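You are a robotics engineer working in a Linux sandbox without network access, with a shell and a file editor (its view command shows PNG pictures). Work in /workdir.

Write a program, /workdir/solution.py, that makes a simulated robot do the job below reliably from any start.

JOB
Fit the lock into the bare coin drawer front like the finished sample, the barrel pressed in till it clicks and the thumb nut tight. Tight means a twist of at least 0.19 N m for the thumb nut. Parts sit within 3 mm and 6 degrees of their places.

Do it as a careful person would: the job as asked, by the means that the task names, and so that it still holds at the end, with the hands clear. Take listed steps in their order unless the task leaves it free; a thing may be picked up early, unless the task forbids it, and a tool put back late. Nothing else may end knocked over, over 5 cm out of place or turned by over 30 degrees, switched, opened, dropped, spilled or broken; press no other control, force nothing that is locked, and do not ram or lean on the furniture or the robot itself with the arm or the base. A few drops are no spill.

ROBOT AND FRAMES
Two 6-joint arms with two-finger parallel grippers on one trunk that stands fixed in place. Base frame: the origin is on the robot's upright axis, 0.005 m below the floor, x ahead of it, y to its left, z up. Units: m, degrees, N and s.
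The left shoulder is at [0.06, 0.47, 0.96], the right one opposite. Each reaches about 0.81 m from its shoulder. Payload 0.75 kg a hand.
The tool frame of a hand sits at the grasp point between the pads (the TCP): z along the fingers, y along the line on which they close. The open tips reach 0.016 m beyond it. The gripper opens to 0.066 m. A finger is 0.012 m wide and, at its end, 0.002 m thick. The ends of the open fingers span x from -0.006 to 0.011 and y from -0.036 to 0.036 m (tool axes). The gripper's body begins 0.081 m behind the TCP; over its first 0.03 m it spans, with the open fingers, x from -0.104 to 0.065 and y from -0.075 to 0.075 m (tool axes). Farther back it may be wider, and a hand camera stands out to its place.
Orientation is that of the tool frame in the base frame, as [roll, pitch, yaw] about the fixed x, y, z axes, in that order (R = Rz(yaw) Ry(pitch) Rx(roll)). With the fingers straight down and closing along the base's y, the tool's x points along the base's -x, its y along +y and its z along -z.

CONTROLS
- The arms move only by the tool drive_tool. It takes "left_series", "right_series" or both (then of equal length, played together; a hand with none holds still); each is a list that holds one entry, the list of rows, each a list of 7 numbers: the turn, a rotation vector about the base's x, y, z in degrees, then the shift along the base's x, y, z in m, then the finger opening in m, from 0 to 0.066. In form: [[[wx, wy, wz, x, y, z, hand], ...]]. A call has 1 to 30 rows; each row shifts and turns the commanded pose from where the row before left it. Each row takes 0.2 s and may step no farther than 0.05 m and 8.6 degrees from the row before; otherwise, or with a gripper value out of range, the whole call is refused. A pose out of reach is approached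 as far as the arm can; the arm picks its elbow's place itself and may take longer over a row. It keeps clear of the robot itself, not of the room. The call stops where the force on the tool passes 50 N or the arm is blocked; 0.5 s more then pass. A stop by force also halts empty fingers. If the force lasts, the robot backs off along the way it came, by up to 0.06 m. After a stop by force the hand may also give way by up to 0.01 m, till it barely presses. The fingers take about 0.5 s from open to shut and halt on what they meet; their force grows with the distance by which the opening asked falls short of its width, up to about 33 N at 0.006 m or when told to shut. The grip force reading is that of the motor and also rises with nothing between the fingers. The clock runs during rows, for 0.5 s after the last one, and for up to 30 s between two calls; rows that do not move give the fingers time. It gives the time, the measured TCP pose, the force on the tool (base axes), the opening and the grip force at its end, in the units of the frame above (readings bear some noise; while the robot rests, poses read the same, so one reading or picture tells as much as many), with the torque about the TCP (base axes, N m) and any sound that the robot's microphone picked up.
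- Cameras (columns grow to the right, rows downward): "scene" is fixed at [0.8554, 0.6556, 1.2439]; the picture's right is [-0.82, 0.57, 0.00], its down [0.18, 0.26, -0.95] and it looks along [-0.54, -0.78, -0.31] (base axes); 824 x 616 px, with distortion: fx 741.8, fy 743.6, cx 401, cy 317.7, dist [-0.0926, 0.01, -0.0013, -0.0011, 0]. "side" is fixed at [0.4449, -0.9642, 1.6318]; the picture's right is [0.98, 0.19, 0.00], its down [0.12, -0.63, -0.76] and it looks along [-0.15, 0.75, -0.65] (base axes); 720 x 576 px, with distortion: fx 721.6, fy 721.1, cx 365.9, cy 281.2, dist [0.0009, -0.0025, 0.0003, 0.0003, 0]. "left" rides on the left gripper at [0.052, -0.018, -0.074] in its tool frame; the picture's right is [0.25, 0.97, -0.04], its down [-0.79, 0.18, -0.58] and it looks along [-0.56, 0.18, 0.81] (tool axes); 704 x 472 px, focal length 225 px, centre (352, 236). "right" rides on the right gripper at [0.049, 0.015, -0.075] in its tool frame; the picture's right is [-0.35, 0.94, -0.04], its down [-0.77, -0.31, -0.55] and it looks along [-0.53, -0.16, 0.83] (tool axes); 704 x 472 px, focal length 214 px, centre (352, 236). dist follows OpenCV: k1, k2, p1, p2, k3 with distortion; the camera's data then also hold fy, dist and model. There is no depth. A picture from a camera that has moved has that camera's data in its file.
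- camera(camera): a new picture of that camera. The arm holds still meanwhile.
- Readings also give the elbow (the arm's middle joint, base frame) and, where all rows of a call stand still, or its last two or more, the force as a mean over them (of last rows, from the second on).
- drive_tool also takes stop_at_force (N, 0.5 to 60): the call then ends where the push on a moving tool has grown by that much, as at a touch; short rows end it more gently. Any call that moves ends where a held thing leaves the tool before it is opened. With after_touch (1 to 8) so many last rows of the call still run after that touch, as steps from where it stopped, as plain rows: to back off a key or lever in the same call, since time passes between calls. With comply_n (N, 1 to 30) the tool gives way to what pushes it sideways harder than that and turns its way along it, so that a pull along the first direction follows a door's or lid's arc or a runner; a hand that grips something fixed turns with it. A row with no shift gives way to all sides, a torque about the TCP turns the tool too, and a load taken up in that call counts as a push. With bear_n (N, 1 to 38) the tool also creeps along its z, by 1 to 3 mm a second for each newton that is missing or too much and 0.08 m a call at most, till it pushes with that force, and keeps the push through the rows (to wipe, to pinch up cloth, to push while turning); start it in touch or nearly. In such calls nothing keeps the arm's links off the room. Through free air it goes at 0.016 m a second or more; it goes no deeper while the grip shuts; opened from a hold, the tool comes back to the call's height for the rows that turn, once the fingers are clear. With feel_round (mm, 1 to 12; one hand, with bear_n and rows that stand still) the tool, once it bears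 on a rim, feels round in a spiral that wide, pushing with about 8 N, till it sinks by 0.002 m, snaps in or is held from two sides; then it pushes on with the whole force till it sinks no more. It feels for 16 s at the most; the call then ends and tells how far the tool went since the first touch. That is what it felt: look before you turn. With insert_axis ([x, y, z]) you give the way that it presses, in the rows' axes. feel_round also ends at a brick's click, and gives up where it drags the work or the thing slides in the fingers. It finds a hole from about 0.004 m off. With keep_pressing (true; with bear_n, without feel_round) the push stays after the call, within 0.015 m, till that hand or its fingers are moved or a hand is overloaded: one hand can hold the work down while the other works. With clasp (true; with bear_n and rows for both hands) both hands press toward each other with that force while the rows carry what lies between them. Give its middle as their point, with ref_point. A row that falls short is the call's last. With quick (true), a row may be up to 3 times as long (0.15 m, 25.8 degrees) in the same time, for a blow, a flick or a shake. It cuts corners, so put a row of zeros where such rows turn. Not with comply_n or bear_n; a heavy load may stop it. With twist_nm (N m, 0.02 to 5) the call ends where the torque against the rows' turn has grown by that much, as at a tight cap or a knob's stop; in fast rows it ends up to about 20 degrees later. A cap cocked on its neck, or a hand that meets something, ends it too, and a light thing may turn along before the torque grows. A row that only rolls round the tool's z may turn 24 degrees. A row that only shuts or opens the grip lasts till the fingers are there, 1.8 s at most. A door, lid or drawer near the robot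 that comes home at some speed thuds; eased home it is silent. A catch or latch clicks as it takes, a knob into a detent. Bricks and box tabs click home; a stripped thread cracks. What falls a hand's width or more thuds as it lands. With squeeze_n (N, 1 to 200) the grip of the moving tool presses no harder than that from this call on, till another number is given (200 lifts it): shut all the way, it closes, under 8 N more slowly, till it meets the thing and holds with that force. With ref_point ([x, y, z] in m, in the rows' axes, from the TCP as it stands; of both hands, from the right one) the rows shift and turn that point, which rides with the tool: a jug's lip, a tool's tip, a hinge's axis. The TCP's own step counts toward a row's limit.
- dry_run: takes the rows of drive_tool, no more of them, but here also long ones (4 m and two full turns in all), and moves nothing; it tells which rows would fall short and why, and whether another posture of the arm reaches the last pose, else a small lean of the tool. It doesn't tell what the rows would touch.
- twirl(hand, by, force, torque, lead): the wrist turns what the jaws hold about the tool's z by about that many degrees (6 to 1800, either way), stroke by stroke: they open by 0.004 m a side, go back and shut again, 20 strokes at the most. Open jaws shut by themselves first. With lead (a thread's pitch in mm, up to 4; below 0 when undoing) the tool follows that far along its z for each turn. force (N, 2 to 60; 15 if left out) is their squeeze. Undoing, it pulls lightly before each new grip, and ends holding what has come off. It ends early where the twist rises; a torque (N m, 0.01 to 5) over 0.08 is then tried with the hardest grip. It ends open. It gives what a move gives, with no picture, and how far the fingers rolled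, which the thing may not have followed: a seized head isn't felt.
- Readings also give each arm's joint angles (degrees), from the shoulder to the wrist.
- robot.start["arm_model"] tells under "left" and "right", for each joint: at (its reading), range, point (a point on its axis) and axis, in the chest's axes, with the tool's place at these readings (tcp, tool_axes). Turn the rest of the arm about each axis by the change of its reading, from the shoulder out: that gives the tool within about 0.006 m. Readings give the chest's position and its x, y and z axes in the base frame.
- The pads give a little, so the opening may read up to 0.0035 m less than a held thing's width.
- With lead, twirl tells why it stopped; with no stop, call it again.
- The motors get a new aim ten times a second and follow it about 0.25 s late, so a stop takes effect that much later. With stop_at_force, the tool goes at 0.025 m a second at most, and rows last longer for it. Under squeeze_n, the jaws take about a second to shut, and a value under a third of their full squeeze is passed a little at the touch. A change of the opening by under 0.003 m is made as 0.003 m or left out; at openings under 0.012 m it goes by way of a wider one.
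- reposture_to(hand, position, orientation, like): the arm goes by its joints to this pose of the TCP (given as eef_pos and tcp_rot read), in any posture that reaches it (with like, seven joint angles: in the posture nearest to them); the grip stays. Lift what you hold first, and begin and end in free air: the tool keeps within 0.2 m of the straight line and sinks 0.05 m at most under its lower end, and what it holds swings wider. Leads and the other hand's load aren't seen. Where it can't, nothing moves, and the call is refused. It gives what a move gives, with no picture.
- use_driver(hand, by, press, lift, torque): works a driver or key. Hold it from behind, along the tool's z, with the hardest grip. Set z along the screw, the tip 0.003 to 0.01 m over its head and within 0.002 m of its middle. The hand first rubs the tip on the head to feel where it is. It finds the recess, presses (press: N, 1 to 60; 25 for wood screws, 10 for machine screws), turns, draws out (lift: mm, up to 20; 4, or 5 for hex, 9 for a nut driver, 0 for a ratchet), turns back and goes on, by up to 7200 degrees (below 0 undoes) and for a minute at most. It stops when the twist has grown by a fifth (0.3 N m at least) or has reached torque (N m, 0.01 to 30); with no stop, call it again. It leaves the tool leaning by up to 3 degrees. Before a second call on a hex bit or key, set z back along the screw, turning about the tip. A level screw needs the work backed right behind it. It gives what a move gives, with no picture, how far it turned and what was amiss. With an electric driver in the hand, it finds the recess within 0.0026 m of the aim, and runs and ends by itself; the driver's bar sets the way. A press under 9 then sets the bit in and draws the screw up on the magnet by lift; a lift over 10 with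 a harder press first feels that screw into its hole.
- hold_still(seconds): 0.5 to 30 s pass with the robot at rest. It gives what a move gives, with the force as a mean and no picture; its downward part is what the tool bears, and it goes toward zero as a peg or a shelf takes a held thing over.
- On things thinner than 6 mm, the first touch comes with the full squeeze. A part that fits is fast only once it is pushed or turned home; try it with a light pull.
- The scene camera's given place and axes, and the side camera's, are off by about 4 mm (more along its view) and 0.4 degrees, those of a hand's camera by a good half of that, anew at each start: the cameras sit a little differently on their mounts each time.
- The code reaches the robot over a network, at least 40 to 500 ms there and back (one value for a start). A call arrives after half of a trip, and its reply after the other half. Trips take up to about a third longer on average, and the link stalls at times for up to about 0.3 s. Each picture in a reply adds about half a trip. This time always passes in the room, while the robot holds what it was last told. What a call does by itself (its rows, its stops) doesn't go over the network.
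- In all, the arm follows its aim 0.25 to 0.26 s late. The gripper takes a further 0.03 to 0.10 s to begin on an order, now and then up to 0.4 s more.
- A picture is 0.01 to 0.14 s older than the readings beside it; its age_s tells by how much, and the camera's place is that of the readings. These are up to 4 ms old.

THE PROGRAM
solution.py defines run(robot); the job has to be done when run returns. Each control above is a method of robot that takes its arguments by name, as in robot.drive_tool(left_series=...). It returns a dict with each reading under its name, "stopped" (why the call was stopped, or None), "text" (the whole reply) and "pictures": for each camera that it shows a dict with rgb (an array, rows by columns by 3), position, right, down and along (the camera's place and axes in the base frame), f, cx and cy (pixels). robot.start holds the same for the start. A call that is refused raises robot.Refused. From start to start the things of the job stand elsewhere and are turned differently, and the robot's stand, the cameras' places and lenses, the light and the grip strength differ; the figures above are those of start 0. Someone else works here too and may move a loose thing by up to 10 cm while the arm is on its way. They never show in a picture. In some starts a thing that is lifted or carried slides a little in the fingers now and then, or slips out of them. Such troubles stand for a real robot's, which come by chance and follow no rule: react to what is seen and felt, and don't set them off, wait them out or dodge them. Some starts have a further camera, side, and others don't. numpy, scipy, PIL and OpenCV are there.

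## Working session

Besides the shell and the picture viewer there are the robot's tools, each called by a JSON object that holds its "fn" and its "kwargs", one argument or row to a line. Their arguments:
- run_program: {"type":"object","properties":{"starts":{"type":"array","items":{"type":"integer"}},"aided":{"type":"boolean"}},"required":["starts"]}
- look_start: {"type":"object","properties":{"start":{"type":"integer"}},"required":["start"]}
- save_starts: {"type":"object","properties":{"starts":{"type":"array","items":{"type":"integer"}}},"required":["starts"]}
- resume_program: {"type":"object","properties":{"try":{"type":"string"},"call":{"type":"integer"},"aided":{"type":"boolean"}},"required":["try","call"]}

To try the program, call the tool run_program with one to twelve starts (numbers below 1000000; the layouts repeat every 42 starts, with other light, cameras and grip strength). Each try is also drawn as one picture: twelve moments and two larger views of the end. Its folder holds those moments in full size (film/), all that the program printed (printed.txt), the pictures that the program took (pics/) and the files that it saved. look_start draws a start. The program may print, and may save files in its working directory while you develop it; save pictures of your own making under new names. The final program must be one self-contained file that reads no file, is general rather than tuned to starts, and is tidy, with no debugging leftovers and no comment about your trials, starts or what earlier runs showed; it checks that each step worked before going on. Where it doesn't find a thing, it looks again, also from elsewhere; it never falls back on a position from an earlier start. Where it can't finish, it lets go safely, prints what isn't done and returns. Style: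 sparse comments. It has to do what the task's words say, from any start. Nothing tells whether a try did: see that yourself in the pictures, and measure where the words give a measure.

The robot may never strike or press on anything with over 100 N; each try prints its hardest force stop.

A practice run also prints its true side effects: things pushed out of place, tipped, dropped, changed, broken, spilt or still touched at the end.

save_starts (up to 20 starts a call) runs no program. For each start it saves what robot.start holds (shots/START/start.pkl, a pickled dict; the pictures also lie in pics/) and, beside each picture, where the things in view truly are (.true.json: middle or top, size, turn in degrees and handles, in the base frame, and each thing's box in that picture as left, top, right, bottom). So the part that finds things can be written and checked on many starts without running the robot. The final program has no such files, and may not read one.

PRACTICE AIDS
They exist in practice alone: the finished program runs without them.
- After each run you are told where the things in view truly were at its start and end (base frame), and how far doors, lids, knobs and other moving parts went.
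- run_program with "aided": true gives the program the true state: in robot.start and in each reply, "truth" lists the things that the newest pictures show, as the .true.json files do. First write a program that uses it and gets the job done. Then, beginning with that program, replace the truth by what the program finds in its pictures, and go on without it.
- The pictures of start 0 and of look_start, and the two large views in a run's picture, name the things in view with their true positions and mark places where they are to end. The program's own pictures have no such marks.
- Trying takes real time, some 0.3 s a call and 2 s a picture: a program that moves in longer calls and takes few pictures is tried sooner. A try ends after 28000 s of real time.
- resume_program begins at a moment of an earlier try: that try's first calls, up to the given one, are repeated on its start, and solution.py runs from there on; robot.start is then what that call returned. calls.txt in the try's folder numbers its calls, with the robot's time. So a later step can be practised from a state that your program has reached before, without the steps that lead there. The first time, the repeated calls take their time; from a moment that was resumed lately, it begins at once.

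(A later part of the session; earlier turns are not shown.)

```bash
        arm.move(flat(z=40) @ part.world() @ grasp, opening)
        if not self.reach_for(arm, part, grasp):
            arm.grip(opening)
            arm.rise(40)
            return False
        # The pads centre the part and square it to their faces.
        T = inv(arm.tool.world()) @ part.world()
        R = rot(np.cross(T[:3, :3] @ grasp[:3, 1], (0, 1, 0)))
        middle = apply(T, apply(grasp, PAD))
        T = flat(*middle * (1, 0, 1)) @ pose(R) @ flat(*-middle) @ T
        self.scene.put(part, arm.tool, T, sigmas(0.8, 0.6, 0.6, 0.7))
        self.clear(arm)
        return self.still_held(arm, part)

    def check_direction(self, bar):
        """A bar looks much the same either way round, so compare both."""
        score = self.scene.match(self.latest, bar, sigmas(0, 1, 2, 0)).score
        self.scene.turn_round(bar)
        if self.scene.match(self.latest, bar, sigmas(0, 1, 2, 0)).score < score + 0.01:
            self.scene.turn_round(bar)

    def still_held(self, arm, part):
        if self.holds(arm, part):
            return True
        self.scene.put(part, self.table, flat(*arm.tip()[:2]), SLID)
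        arm.grip(66)
        self.look(arm)
        self.search(part, arm)
        return False

    def check_hold(self, arm, part, *others):
        self.scene.loosen(part, sigmas(0.5, 0.2, 0.2, 0.2))
        return self.look(arm, *others, part)

    def let_go(self, arm, part, parent, height):
        """Release a part that is expected to settle level at a height over its new parent."""
        arm.relax()
        arm.grip(arm.width + 6)
        T = inv(parent.world()) @ part.world()
        self.scene.put(part, parent, flat(*T[:2, 3], height, heading(T)), sigmas(0.3, 1.5, 1, 0.3))
        arm.rise(30)

    def set_down(self, arm, part, spot):
        self.travel(arm, flat(z=60) @ spot @ inv(part.local))
        if not self.still_held(arm, part):
            return
        self.check_hold(arm, part)
        arm.guide(part, np.zeros(3), spot, -8, 2.0, 16)
        self.let_go(arm, part, self.table, TRAY_FLOOR * (self.in_tray(spot[:3, 3]) > 0))
        arm.rise(35, 60)
        if not self.look(arm, part)[0]:
            self.search(part, arm)

    def insert(self, arm, part):
        """Bring a held part into its seat, let go and tell whether it sits right."""
        scene, origin = self.scene, np.zeros(3)
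        seats = self.seats(part)
        choice = self.awkwardness(arm, seats @ inv(part.local), part, 2).argmin()

        def seat():
            return self.seats(part)[choice]

        def offset():
            scene.loosen(self.front, sigmas(0, 0.3, 0.5, 0))
            self.check_hold(arm, part, self.front)
            return (part.world() - seat())[:3, 3]
        height = self.table.local[2, 3] + 68 - seat()[2, 3]
        self.travel(arm, flat(z=height) @ seat() @ inv(part.local))
        if not self.still_held(arm, part):
            return False
        if not self.check_hold(arm, part, self.front)[0]:
            self.search(self.front, arm)
            return False
        entry, deep = {self.barrel: (8, 6.5), self.cam: (10, 3.5), self.nut: (9, 3)}.get(part, (5, 2.5))
        for attempt in range(7):
            shift = flat(*scene.rng.normal(size=2) * 0.15 * attempt)
            for _ in range(2):
                arm.guide(part, origin, shift @ seat(), entry + 6, 0.6, 8)
                if norm(offset()[:2] - shift[:2, 3]) < 1.2:
                    break
            arm.guide(part, origin, shift @ seat(), entry + 5, 0.45, 5)
            arm.guide(part, origin, shift @ seat(), -3, 0.5, 14)
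            if not self.still_held(arm, part):
                return False
            if part is self.barrel:
                if self.press_home(arm):
                    break
            elif offset()[2] < deep:
                break
            arm.relax()
            arm.rise(entry + 12 - (part.world() - seat())[2, 3])
        else:
            return False
        self.let_go(arm, part, self.front, (inv(self.front.world()) @ seat())[2, 3])
        arm.rise(15, 60)
        return self.sits_right(arm, part)

    def press_home(self, arm):
        arm.sounds.clear()
        for _ in range(20):
            arm.nudge(-4 * UP)
            if any("snap" in sound or "click" in sound for sound in arm.sounds):
                return True
            if arm.load > 40:
                break
        return False

    def sits_right(self, arm, part):
        self.scene.loosen(self.front, sigmas(0, 1.5, 3, 0))
        if not all(self.look(arm, self.front, part)):
            return False
        errors = inv(self.seats(part)) @ part.world()
        error = min(errors, key=lambda T: norm(T - np.eye(4)))
        return norm(error[:2, 3]) < 2.2 and error[2, 3] < 2.5 and error[2, 2] > np.cos(4 * DEG)

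    def fit(self, part):
        for attempt in range(10):
            arm = next((arm for arm in self.arms if part.parent is arm.tool), None)
            if arm:
                spot = self.plan(part, holder=arm)[2]
            else:
                arm, grasp, spot = self.plan(part, doubt=max(attempt - 2, 0))
                if not self.pick(arm, part, grasp):
                    continue
            if spot is not None:
                self.set_down(arm, part, spot)
            elif self.insert(arm, part):
                self.fitted.append(part)
                return
        raise GiveUp(f"the {part.name} would not go into its place")


def run(robot):
    job = Job(robot)
    try:
        job.survey()
        for part in job.parts:
            job.fit(part)
    except GiveUp as reason:
        print("Not finished:", reason)
E
python - <<'E'
from ed import *
sub('a_geo.py','TRAY_FLOOR = 4.0','THREAD_START = 35.3\nTRAY_FLOOR = 4.0')
sub('e_job.py','SLID = ','HANDOVER = 4.0  # planning cost of putting a part down and taking it again\nSLID = ')
sub('c_scene.py','''    def fade(self''','''    def transform(self, frame, A):
        """Replace the frame's errors by A times the whole state's."""
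        self.cov[frame.slot] = A @ self.cov
        self.cov[:, frame.slot] = self.cov @ A.T

    def tie(self, view, frame):
        """Note that the frame's place on its plane was read off this view and shares its errors."""
        T, J, _ = self.predict(view, frame)
        ray = inv(T)[:3, 3]
        J[:, frame.slot.start + 2:frame.slot.start + 5] = 0
        A = np.eye(len(self.cov))[frame.slot]
        A[2] -= J[2]
        A[3:5] -= (J[3:5] - np.outer(ray[:2] / ray[2], J[5])) * self.scale
        self.transform(frame, A)

    def turn_round(self, frame):
        half = flat(yaw=np.pi)
        frame.local = frame.local @ half
        self.transform(frame, adjoint(half) @ np.eye(len(self.cov))[frame.slot])

    def fade(self''')
E
./mk.sh; cat > t13.py <<'E'
from lib import *
from common import load,get
import lib
class R:
    Refused=Exception
for s in map(int,sys.argv[2:]):
    d,th=load(s)
    if not th: continue
    if sys.argv[1]=='scene': d['pictures'].pop('side')
    r=R();r.start=d;job=Job(r);views=[View(d['pictures'][c.name],c) for c in job.cameras];t=time.process_time()
    f=get(th,'bare coin drawer front')[0];tr=get(th,'green parts tray')[0]
    ok=job.find_tray(views);DEV['scores']=[];t1=time.process_time();sc=DEV['scores']
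    okf=job.find(views,job.front,job.ahead(),300,SEEN);t2=time.process_time()
    z=job.table.local[2,3]-f['foot_top_z'][0]*1000;e=job.front.world()[:2,3]-np.array(f['centre'][:2])*1000;job.table.local[2,3]-=z;ok=job.find_tray(views)
    o=job.tray_outline
    print(s,'tray',ok and (o.mean(0)-np.array(tr['centre'][:2])*1000).round().astype(int),ok and (np.sort(norm(o[:2]-o[1:3],axis=1))-np.sort(tr['size'][:2])*1000).round().astype(int),'front',okf and e.round().astype(int),'z%.0f k%.2f'%(z,job.scene.scale-f['size'][0]/.126),(np.array(sc)*100).astype(int),'%.1f %.1f'%(t1-t,t2-t1))
E
(python t13.py scene $(seq 0 2 41) > tmp/o1 & python t13.py scene $(seq 1 2 41) > tmp/o2; wait; sort -n tmp/o1 tmp/o2)
```

```text
0 tray [ 5 10] [ -6 -11] front [1 2] z-2 k-0.01 [57 31 25 26 26 23] 0.1 2.5
1 tray [-2  0] [-1 -6] front [-1  5] z4 k-0.01 [57 26 29 32 20 29] 0.1 2.4
2 tray [ 3 -2] [-2  0] front [  3 -12] z-6 k0.00 [54 26 29 18 13 18] 0.1 2.5
4 tray [-2  0] [-2 -6] front [-3 13] z9 k-0.01 [45 25 29 28 22 20] 0.1 2.7
5 tray [-11  -7] [-13  -6] front [0 5] z8 k-0.02 [37 49 28 25 22 27] 0.1 2.4
6 tray [6 8] [-5 -7] front [ 1 -7] z-10 k-0.01 [60 32 26 32 29 19] 0.1 2.5
7 tray [-1 -9] [-1 -3] front [-5  6] z6 k0.01 [41 25 27 26 22 32] 0.1 2.5
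8 tray [ -3 -22] [-1 -1] front [ 4 -2] z10 k-0.01 [29 30 57 27 28 28] 0.1 2.5
9 tray [-6  4] [-5 -8] front [-9 -4] z-5 k0.00 [47 32 11  9 17 12] 0.1 2.4
11 tray [13 -1] [1 3] front [12 -4] z-4 k0.04 [57 27 37 30 58 29] 0.1 2.4
12 tray [ -27 -483] [-72 -51] front [ -6 -25] z-13 k0.03 [52 17 31 16 17 13] 0.1 2.6
13 tray [ 2 20] [ -5 -16] front [0 2] z-6 k-0.01 [53 25 38 23 34 25] 0.1 2.5
14 tray [0 3] [-1 -4] front [ -6 -14] z-8 k-0.00 [30 53 46 32 26 12] 0.1 2.4
15 tray [-1  3] [-3 -4] front [-5 -1] z-3 k0.00 [29 58 32 19 25 22] 0.1 2.4
16 tray [  0 -14] [2 2] front [  0 -11] z-1 k0.01 [57 31 33 32 27 25] 0.1 2.3
18 tray [ 0 -6] [-1 -2] front [ -7 -24] z-11 k0.03 [32 51 13 23  9 26] 0.1 2.3
19 tray [ 2 11] [ -6 -14] front [ 6 22] z8 k-0.04 [30 58 24 21 20 17] 0.1 2.3
20 tray False False front [ 6 13] z-1 k-0.01 [52 31 31 21 12 28] 0.1 2.6
21 tray [-5  3] [-5 -8] front [-4  1] z-0 k-0.01 [42 28 19 28 21 29] 0.1 2.3
22 tray [-10 -14] [-1 -1] front [-16 -19] z-6 k0.03 [30 46 28 15 17 45] 0.1 2.3
23 tray [-2 -2] [ 1 -2] front [ -2 -19] z-10 k0.02 [38 33 55 35 32 26] 0.1 2.4
24 tray [-8  9] [-6 -6] front False z5 k0.06 [22 21 23 23 23 21] 0.1 2.2
26 tray [7 5] [ -5 -13] front [ 6 -2] z-1 k-0.01 [52 18 16 10 33 29] 0.1 2.3
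27 tray [10  2] [-8 -9] front [ -8 -18] z-12 k0.03 [48 23 22 23 21 24] 0.1 2.2
28 tray [ 5 -6] [ 0 -2] front [  3 -14] z4 k-0.01 [55 33 27 30 25 25] 0.1 2.2
29 tray [ -5 -11] [-3  0] front [ -5 -17] z-6 k0.01 [60 24 27 25 24 22] 0.1 2.3
30 tray [-3 -6] [-2 -3] front [ -6 -10] z-4 k0.00 [28 57 26 19 17 27] 0.1 2.4
31 tray [6 3] [-3 -6] front [ 3 -2] z-1 k-0.01 [46 27 27 45 23 19] 0.1 2.4
32 tray [  66 -474] [-71 -40] front [-1 -5] z-5 k-0.01 [58 25 19 26 20 25] 0.1 2.6
33 tray [-8  8] [-1 -6] front [-10 -10] z-9 k0.00 [29 50 18 12 25 16] 0.1 2.3
34 tray [ 0 11] [-4 -7] front [-4  0] z-4 k-0.03 [45 28 18 12 17 28] 0.1 2.4
35 tray [6 3] [-2 -7] front [ 1 -9] z-8 k0.00 [54 31 28 32 26 29] 0.1 2.4
36 tray [ 8 13] [-3 -8] front [10 18] z8 k-0.03 [27 27 48 47 25 27] 0.1 2.4
37 tray [12  6] [-3 -7] front [  6 -15] z-12 k0.00 [62 30 33 46 28 33] 0.1 2.5
38 tray [-1 14] [ -4 -10] front [-6 -1] z-5 k-0.01 [60 25 59 16 13 15] 0.1 2.5
39 tray [0 6] [-4 -3] front [-21 -17] z-14 k0.03 [24 62 17 22 17 17] 0.1 2.2
40 tray [12  5] [-5 -5] front [  3 -18] z-9 k0.02 [13 51 14 19 16 16] 0.1 2.6
41 tray [  0 -15] [1 5] front [  1 -14] z-4 k0.01 [60 26 56 29 35 26] 0.1 2.4
```

```bash
cd /workdir; wc -l src/*; cat mk.sh lg.sh ed.py
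```

```text
  229 src/a_geo.py
  192 src/b_vision.py
  150 src/c_scene.py
  207 src/d_arm.py
   78 src/dev.py
  505 src/e_job.py
 1361 total
#!/bin/bash
cd /workdir; (echo 'import os; os.environ["OPENBLAS_NUM_THREADS"]="1"'; cat src/[a-z]_*.py src/dev.py "$@") > solution.py; cp solution.py lib.py; python -m py_compile solution.py
#!/bin/bash
# lg.sh RUN/START from to [grep -v pattern]
awk -v a=$2 -v b=$3 '{n=substr($1,2)+0; if(n>=a&&n<=b)print}' runs/*${1/\//_start}/log.txt | grep -vE "(left|right) fingers [0-9]|${4:-zzzz}" | sed 's/  */ /g; s/<module>\///; s/\[ /[/g; s/, / /g' | cut -c1-${W:-190}
def sub(f,a,b,n=1):
    p='/workdir/src/'+f;s=open(p).read();assert s.count(a)>=1 and (n==0 or s.count(a)==n),(f,a[:60],s.count(a));open(p,'w').write(s.replace(a,b))
def between(f,a,b,new):
    p='/workdir/src/'+f;s=open(p).read();assert s.count(a)==1,(a,s.count(a));i=s.index(a);j=s.index(b,i+1) if b else len(s);open(p,'w').write(s[:i]+new+s[j:])
```

```bash
cd /workdir; cat src/a_geo.py src/b_vision.py
```

```text
"""Fit the lock into the coin drawer front: barrel, two bars, cam and thumb nut.

Outline models of the parts are matched to the pictures. A Kalman filter over these
matches holds the parts' poses together with the errors of the arms and cameras.
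Lengths are in mm and angles in radians.
"""
from collections import namedtuple

import cv2
import numpy as np
from scipy.ndimage import maximum_filter1d
from scipy.spatial import ConvexHull
from scipy.spatial.transform import Rotation

DEG = np.pi / 180
UP = np.array([0.0, 0.0, 1.0])
norm = np.linalg.norm

# The lock's design at nominal size; its true scale is measured.
PLATE_TOP = 12.0
HOLE_FLOOR = 4.0
LUG_TOP = 17.0
GUIDE_Y = 27.2
PIN_X = -31.6
PIN_TOP = 21.0
BAR_TOP = 11.0
SHOULDER = 19.4
BOSS_TOP = 24.5
STUD_TOP = 40.0
CAM_TOP = 5.6
NUT_TOP = 14.0
THREAD_START = 35.3
TRAY_FLOOR = 4.0
TRAY_RIM = 14.0
RAIL_TOP = 12.0
TIP = np.array([3.0, 0.0, 15.0])


# ---------------------------------------------------------------- geometry

def rot(vector):
    return cv2.Rodrigues(np.asarray(vector, float))[0]


def rotvec(R):
    return Rotation.from_matrix(R).as_rotvec()


def pose(R=np.eye(3), p=(0, 0, 0)):
    T = np.eye(4)
    T[:3, :3], T[:3, 3] = R, p
    return T


def flat(x=0, y=0, z=0, yaw=0):
    return pose(rot(UP * yaw), (x, y, z))


def twist(v):
    return pose(rot(v[:3]), v[3:])


def inv(T):
    return np.linalg.inv(T)


def apply(T, points):
    return np.asarray(points) @ T[:3, :3].T + T[:3, 3]


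def heading(T):
    return np.arctan2(T[1, 0], T[0, 0])


def adjoint(T):
    A = np.zeros((6, 6))
    A[:3, :3] = A[3:, 3:] = T[:3, :3]
    A[3:, :3] = np.cross(T[:3, 3], T[:3, :3].T).T
    return A


def ramp(value, low, high):
    return np.clip((value - low) / (high - low), 0, 1)


def grid(centre, radius, step):
    line = np.arange(-(radius // step), radius // step + 1) * step
    return np.array([(centre[0] + x, centre[1] + y, 0) for x in line for y in line])


def cross2(a, b):
    return a[..., 0] * b[..., 1] - a[..., 1] * b[..., 0]


def rect(length, width, x=0, y=0):
    return np.array([[-1, -1], [1, -1], [1, 1], [-1, 1]]) * (length / 2, width / 2) + (x, y)


def circle(diameter, x=0, y=0, n=12):
    a = np.arange(n) * 2 * np.pi / n
    return np.c_[np.cos(a), np.sin(a)] * diameter / 2 + (x, y)


def walls(outline):
    along = np.roll(outline, -1, 0) - outline
    out = np.c_[along[:, 1], -along[:, 0]] / norm(along, axis=1)[:, None]
    return np.c_[out, np.zeros(len(out)), -(out * outline).sum(1)]


class Shape:
    """Convex solids, with points sampled along the edges that show in pictures."""

    def __init__(self):
        self.samples = np.zeros((0, 7))  # point, half step along the edge, free margin needed
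        self.solids = []
        self.cylinders = []

    def line(self, a, b, margin=0):
        a, b = np.array(a, float), np.array(b, float)
        length = norm(b - a)
        n = max(1, round(min(length / 2, 6 + length / 5)))
        rows = [[*(a + (b - a) * (i + 0.5) / n), *((b - a) / n / 2), margin] for i in range(n)]
        self.samples = np.r_[self.samples, rows]

    def ring(self, outline, z, margin=0):
        for a, b in zip(outline, np.roll(outline, -1, 0)):
            self.line((*a, z), (*b, z), margin)
        return self

    def prism(self, outline, low, high, holes=(), foot=True, margin=0):
        for z in (low, high) if foot else (high,):
            for ring in (outline, *holes):
                self.ring(ring, z, margin)
        if len(outline) > 8:
            centre = outline.mean(0)
            self.cylinders.append((centre, norm(outline[:2].mean(0) - centre), low, high))
        else:
            for corner in outline:
                self.line((*corner, low), (*corner, high), margin)
        planes = np.r_[walls(outline), [[0, 0, 1, -high], [0, 0, -1, low]]]
        self.solids.append((planes, [walls(hole) for hole in holes]))
        return self

    def hull(self, points):
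        self.solids.append((np.unique(ConvexHull(points).equations.round(5), axis=0), []))
        return self

    def taper(self, foot, top, low, high):
        return self.ring(top, high).hull([(*p, low) for p in foot] + [(*p, high) for p in top])

    def edges(self, eye):
        rows = [self.samples]
        for centre, radius, low, high in self.cylinders:
            d = eye[:2] - centre
            spread = np.arccos(min(radius / norm(d), 0.999))
            for a in np.arctan2(d[1], d[0]) + np.array([-spread, spread]):
                x, y = centre + radius * np.array([np.cos(a), np.sin(a)])
                step = (high - low) / 6
                rows.append([[x, y, low + step * (i + 0.5), 0, 0, step / 2, 0] for i in range(6)])
        return np.concatenate(rows)

    def hides(self, points, eye, grow):
        hidden = np.zeros(len(points), bool)
        rays = eye - points
        for planes, holes in self.solids:
            rate = rays @ planes[:, :3].T + 1e-9
            t = (grow - points @ planes[:, :3].T - planes[:, 3]) / rate
            enter = np.where(rate < 0, t, 0).max(1, initial=0)
            leave = np.where(rate > 0, t, 1).min(1, initial=1)
            hit = enter < leave
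            for hole in holes:
                ends = points + rays * np.stack([enter, leave])[..., None]
                hit &= (ends @ hole[:, :3].T + hole[:, 3] + grow > 0).any((0, 2))
            hidden |= hit
        return hidden

    def gaps(self, points):
        """For each solid, about how near the nearest of the points (last but one axis) comes."""
        return np.array([(points @ p[:, :3].T + p[:, 3]).max(-1).min(-1) for p, _ in self.solids])


def front_shape():
    shape = Shape().prism(rect(120, 87.9), HOLE_FLOOR, PLATE_TOP, [rect(22.1, 22.1)], foot=False)
    shape.ring(rect(21.8, 21.8), HOLE_FLOOR)
    for side in (1, -1):
        for x in (-1.5, 53.9):
            for y in (GUIDE_Y - 8.1, GUIDE_Y + 8.1):
                shape.prism(rect(8.5, 2.65, side * x, side * y), PLATE_TOP, LUG_TOP, margin=6)
        shape.prism(rect(2.7, 19, -9.6 * side, GUIDE_Y * side), PLATE_TOP, LUG_TOP, margin=6)
    return shape


def barrel_shape():
    boss, stud = rect(11.2, 11.2), circle(5.8)
    shape = Shape().prism(rect(20.2, 20.2), 0, SHOULDER)
    shape.prism(boss, SHOULDER, 22).taper(boss, rect(8.4, 8.4), 22, BOSS_TOP)
    return shape.prism(stud, BOSS_TOP, 38).taper(stud, circle(3.8), 38, STUD_TOP)


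def bar_shape():
    outline = np.array([[-39, -6], [35.4, -6], [39, -1.9], [39, 1.9], [35.4, 6], [-39, 6]])
    pin = circle(6, PIN_X)
    shape = Shape().prism(outline, 0, BAR_TOP).prism(pin, BAR_TOP, 17)
    return shape.taper(pin, circle(3, PIN_X), 17, PIN_TOP)


def cam_shape():
    holes = [rect(12.1, 12.1), circle(8.3, GUIDE_Y), circle(8.3, -GUIDE_Y)]
    return Shape().prism(rect(74, 21.9), 0, CAM_TOP, holes)


def nut_shape():
    return Shape().prism(circle(26.2, n=36), 2, NUT_TOP, [circle(6.7)])


def finger_shape(opening):
    shape = Shape()
    for side in (1, -1):
        def place(points):
            return (np.array(points) + (0, opening / 2, 0)) * (1, side, 1)
        tip = place([(x, y, TIP[2]) for y in (0.05, 2.73) for x in (7.48, -1.48)])
        root = place([(x, y, -45) for y in (5.96, 28.94) for x in (19.88, -23.27)])
        for a, b in ((tip[0], tip[1]), (tip[1], tip[0]), (tip[1], root[1]),
                     (tip[2], 0.4 * tip[2] + 0.6 * root[2])):
            shape.line(a, b)
        shape.hull(np.r_[tip, root])
        knuckle = ((19.9, -45), (28, -52), (30, -58), (27, -63), (-18, -63), (-23.3, -45.1))
        shape.hull(place([(x, y, z) for x, z in knuckle for y in (6.5, 32)]))
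    return shape


# ---------------------------------------------------------------- pictures

def camera_pose(picture):
    u, _, v = np.linalg.svd(np.array([picture[k] for k in ("right", "down", "along")]).T)
    return pose(u @ v, np.array(picture["position"]) * 1000)


def sample(image, pixels):
    pixels = pixels.astype(np.float32)
    return cv2.remap(image, pixels[..., 0], pixels[..., 1], cv2.INTER_LINEAR,
                     borderMode=cv2.BORDER_REPLICATE)


def edge_field(image):
    """Edge directions as doubled angles, with a strength that hardly depends on contrast."""
    gx, gy = cv2.Sobel(image, cv2.CV_32F, 1, 0) / 8, cv2.Sobel(image, cv2.CV_32F, 0, 1) / 8
    mean = np.full((1, 3), 1 / 3)
    xx, yy, xy = (cv2.transform(p, mean) for p in (gx * gx, gy * gy, gx * gy))
    power = xx + yy
    return (xx - yy + 2j * xy) / (power + 9 + 0.3 * cv2.GaussianBlur(power, (0, 0), 3))


def direction_bins(vectors):
    return np.round(np.arctan2(vectors[:, 1], vectors[:, 0]) * 8 / np.pi).astype(int) % 8


class View:
    """One picture. Poses are those of a shape in the camera's frame, with its scale."""

    def __init__(self, picture, camera):
        self.camera = camera
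        self.focal = np.array([picture["f"], picture.get("fy", picture["f"])], np.float32)
        self.centre = np.array([picture["cx"], picture["cy"]], np.float32) - 0.5
        rgb = np.asarray(picture["rgb"], np.uint8)
        if "dist" in picture:
            K = np.r_[np.c_[np.diag(self.focal), self.centre], [UP]]
            rgb = cv2.undistort(rgb, K, np.array(picture["dist"], float))
        self.image = cv2.GaussianBlur(rgb.astype(np.float32), (0, 0), 0.6)
        self.size = np.array(rgb.shape[1::-1])
        self.maps = {}
        logs = np.log(self.image[::8, ::8].reshape(-1, 3) + 15)
        r, g, b = np.median(logs[logs.min(1) >= np.percentile(logs.min(1), 85)], axis=0)
        self.cast = np.clip(r - g - 0.02, -0.08, 0.08), np.clip(g - b - 0.09, -0.08, 0.08), g

    def project(self, points):
        return points[..., :2] / np.maximum(points[..., 2:], 1) * self.focal + self.centre

    def shows(self, points, others=()):
        pixels = self.project(points)
        clear = (points[:, 2] > 10) & ((pixels > 3) & (pixels < self.size - 4)).all(1)
        for shape, T, grow in others:
            back = inv(T)
            clear[clear] = ~shape.hides(apply(back, points[clear]), back[:3, 3], grow)
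        return clear

    def visible(self, shape, T, others=()):
        edges = shape.edges(inv(T)[:3, 3])
        edges = edges[self.shows(apply(T, edges[:, :3]), [(shape, T, -0.25), *others])]
        points = apply(T, edges[:, :3])
        along = self.project(apply(T, edges[:, :3] + edges[:, 3:6])) - self.project(points)
        return edges, points, along

    def outline(self, shape, T, others=()):
        """The usable edge samples, their normals in the picture and the free room beside them."""
        edges, points, along = self.visible(shape, T, others)
        pixels = self.project(points)
        length = norm(along, axis=1) + 1e-9
        normals = np.c_[-along[:, 1], along[:, 0]] / length[:, None]
        between = pixels[None] - pixels[:, None]
        slant = cross2(normals[:, None], along[None]) + 1e-12
        gap = cross2(between, along[None]) / slant
        meets = abs(cross2(between, normals[:, None]) / slant) < 1.1
        room = np.stack([np.where(meets & (s * gap > 0.4), s * gap, 99).min(1, initial=99)
                         for s in (-1, 1)], axis=1)
        needed = np.maximum(3.5, edges[:, 6] * self.focal[0] / points[:, 2])
        keep = (room.max(1) > needed) & (length > 0.4)
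        return edges[keep], normals[keep], room[keep]

    def match(self, pixels, normals, room, reach):
        """Offset and quality of the best edge along each normal, with quiet picture beside it."""
        steps = np.arange(-reach - 7, reach + 7.01, 0.5)
        lines = pixels[:, None] + normals[:, None] * steps[:, None]
        along = np.c_[normals[:, 1], -normals[:, 0]][:, None]
        strips = sum(sample(self.image, lines + k * along) for k in (-1.5, -0.5, 0.5, 1.5)) / 4
        slope = norm(strips[:, 2:] - strips[:, :-2], axis=2) / 1.73
        steps = steps[14:-14]

        def at(k):
            return slope[:, 13 + k:13 + k + len(steps)]
        before, here, after = at(-1), at(0), at(1)
        busy = np.max([at(sign * k) * (room[:, [side]] > k / 2 + 1.5)
                       for side, sign in enumerate((-1, 1)) for k in range(3, 13)], axis=0)
        near = maximum_filter1d(slope, 11, axis=1)[:, 13:-13]
        quality = here ** 2 / (0.75 * here ** 2 + 1.5 * busy ** 2 + 0.25 * near ** 2 + 16)
        quality *= (here >= before) & (here > after)
        best = np.arange(len(pixels)), (quality * np.exp(-(steps / reach) ** 2)).argmax(1)
        bend = np.minimum(before - 2 * here + after, -1e-6)
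        return steps[best[1]] + np.clip(0.25 * (before - after) / bend, -1, 1)[best], quality[best]

    def refine(self, shape, T, spread, others, x):
        """Fit the twist x of prior covariance spread; gives score, x and its information."""
        prior = inv(spread)
        for step, reach in enumerate((4, 3, 2, 2)):
            if step % 2 == 0:
                edges, normals, room = self.outline(shape, T @ twist(x), others)
            if len(edges) < 10:
                return 0.0, x, np.zeros((6, 6))

            def pixels(v):
                return self.project(apply(T @ twist(v), edges[:, :3]))
            now = pixels(x)
            offset, quality = self.match(now, normals, room, reach)
            J = np.array([((pixels(x + d) - now) * normals).sum(1) for d in np.eye(6) * 1e-4]).T * 1e4
            for _ in range(4):
                weight = quality / (1 + (offset / (0.3 * reach)) ** 2) * 250 / (len(edges) + 80)
                information = J.T @ (J * weight[:, None])
                change = np.linalg.solve(information + prior, J.T @ (weight * offset) - prior @ x)
                x, offset = x + change, offset - J @ change
        score = (quality * (abs(offset) < 1)).sum() / (len(edges) + 5) - 0.002 * x @ prior @ x
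        return score, x, information

    def support(self, points, bins, blur):
        """Mean strength of edges that run the right way near the points, less those across them."""
        if not self.maps:
            field = edge_field(self.image)
            turned = ((field * complex(np.exp(-0.25j * np.pi * b))).real for b in range(8))
            self.maps[0] = [(127 * np.maximum(m, 0) ** 2).astype(np.uint8) for m in turned]
        if blur not in self.maps:
            maps = np.array([cv2.GaussianBlur(cv2.dilate(m, np.ones((blur, blur))), (0, 0), blur / 2)
                             for m in self.maps[0]], np.int8)
            maps[:, [0, -1]] = maps[:, :, [0, -1]] = 0
            self.maps[blur] = maps - np.roll(maps, 4, 0) // 2
        u, v = (np.clip(points[..., i] / points[..., 2] * self.focal[i] + (self.centre[i] + 0.5),
                        0, int(self.size[i]) - 1).astype(int) for i in (0, 1))
        return self.maps[blur][bins, v, u].mean(-1) / 127

    def colour(self, name, points):
        """How well the picture has the named colour at the points, from 0 to 1."""
        rgb = sample(self.image, self.project(points.reshape(len(points), -1, 3)))
        r, g, b = np.moveaxis(np.log(rgb + 15), -1, 0).reshape(3, *points.shape[:-1])
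        red, yellow, light = r - g - self.cast[0], g - b - self.cast[1], g - self.cast[2]
        if name == "red":
            return ramp(red, 0.35, 0.55) * ramp(red - yellow, -0.1, 0.1)
        if name == "brass":
            return ramp(yellow, 0.3, 0.5) * ramp(red - yellow, -0.1, -0.3) * ramp(red, -0.4, -0.2)
        if name == "green":
            return ramp(red, -0.08, -0.2) * ramp(yellow, -0.05, 0.05)
        grey = ramp(np.hypot(red, yellow), 0.33, 0.18)
        return grey * ramp(light, -0.15, -0.4) if name == "dark" else grey

    def scan(self, part, T, shifts):
        """Coarse scores of a part at pose T moved by each of the shifts."""
        edges, points, along = self.visible(part.shape, T)
        plain = np.flatnonzero(edges[:, 6] == 0)
        if len(plain) < 15:
            return np.zeros(len(shifts))
        some = plain[::len(plain) // 80 + 1]
        seen = (points[some] + shifts[:, None]).astype(np.float32)
        fits = self.colour(part.colour, apply(T, part.skin) + shifts[:, None]).mean(1)
        return self.support(seen, (direction_bins(along[some]) + 4) % 8, 5) * (0.3 + 0.7 * fits)

    def guesses(self, shape, T, spread, others, rng):
        """Starting twists for refine, from a coarse-to-fine particle search."""
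        edges, normals, _ = self.outline(shape, T, others)
        if len(edges) < 10:
            return []
        some = rng.permutation(len(edges))[:160]
        points = edges[some, :3].astype(np.float32)
        bins = direction_bins(normals[some])
        root = np.linalg.cholesky(spread)
        now = self.project(apply(T, points))
        J = np.array([(self.project(apply(T @ twist(d), points)) - now).ravel()
                      for d in root.T * 1e-3]) * 1e3
        motion = J @ J.T / len(points)
        scatter = np.sqrt(np.trace(motion))
        count = int(np.clip(120 * scatter, 300, 1500))
        swarm = rng.normal(size=(2 * count, 6)) * 1.2
        for blur, step, keep in ((7, 6, 100), (7, 4, 80), (5, 3, 60), (5, 2, 50),
                                 (3, 1.5, 40), (3, 1, 30), (1, 0.7, 20), (1, 0.5, 20)):
            if step > max(scatter, 1):
                continue
            x = swarm @ root.T
            R = (T[:3, :3] @ Rotation.from_rotvec(x[:, :3]).as_matrix()).astype(np.float32)
            seen = points @ R.transpose(0, 2, 1) + apply(T, x[:, None, 3:]).astype(np.float32)
            score = self.support(seen, bins, blur) - 0.002 * (swarm ** 2).sum(1)
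            best = swarm[np.argsort(-score)[:keep]]
            jitter = np.linalg.cholesky(inv(3 * motion / step ** 2 + 2 * np.eye(6)))
            swarm = np.r_[best, rng.choice(best, count) + rng.normal(size=(count, 6)) @ jitter.T]
        rival = norm((best - best[0]) @ J, axis=1).argmax()
        return [root @ best[0], root @ best[rival], np.zeros(6)]
```

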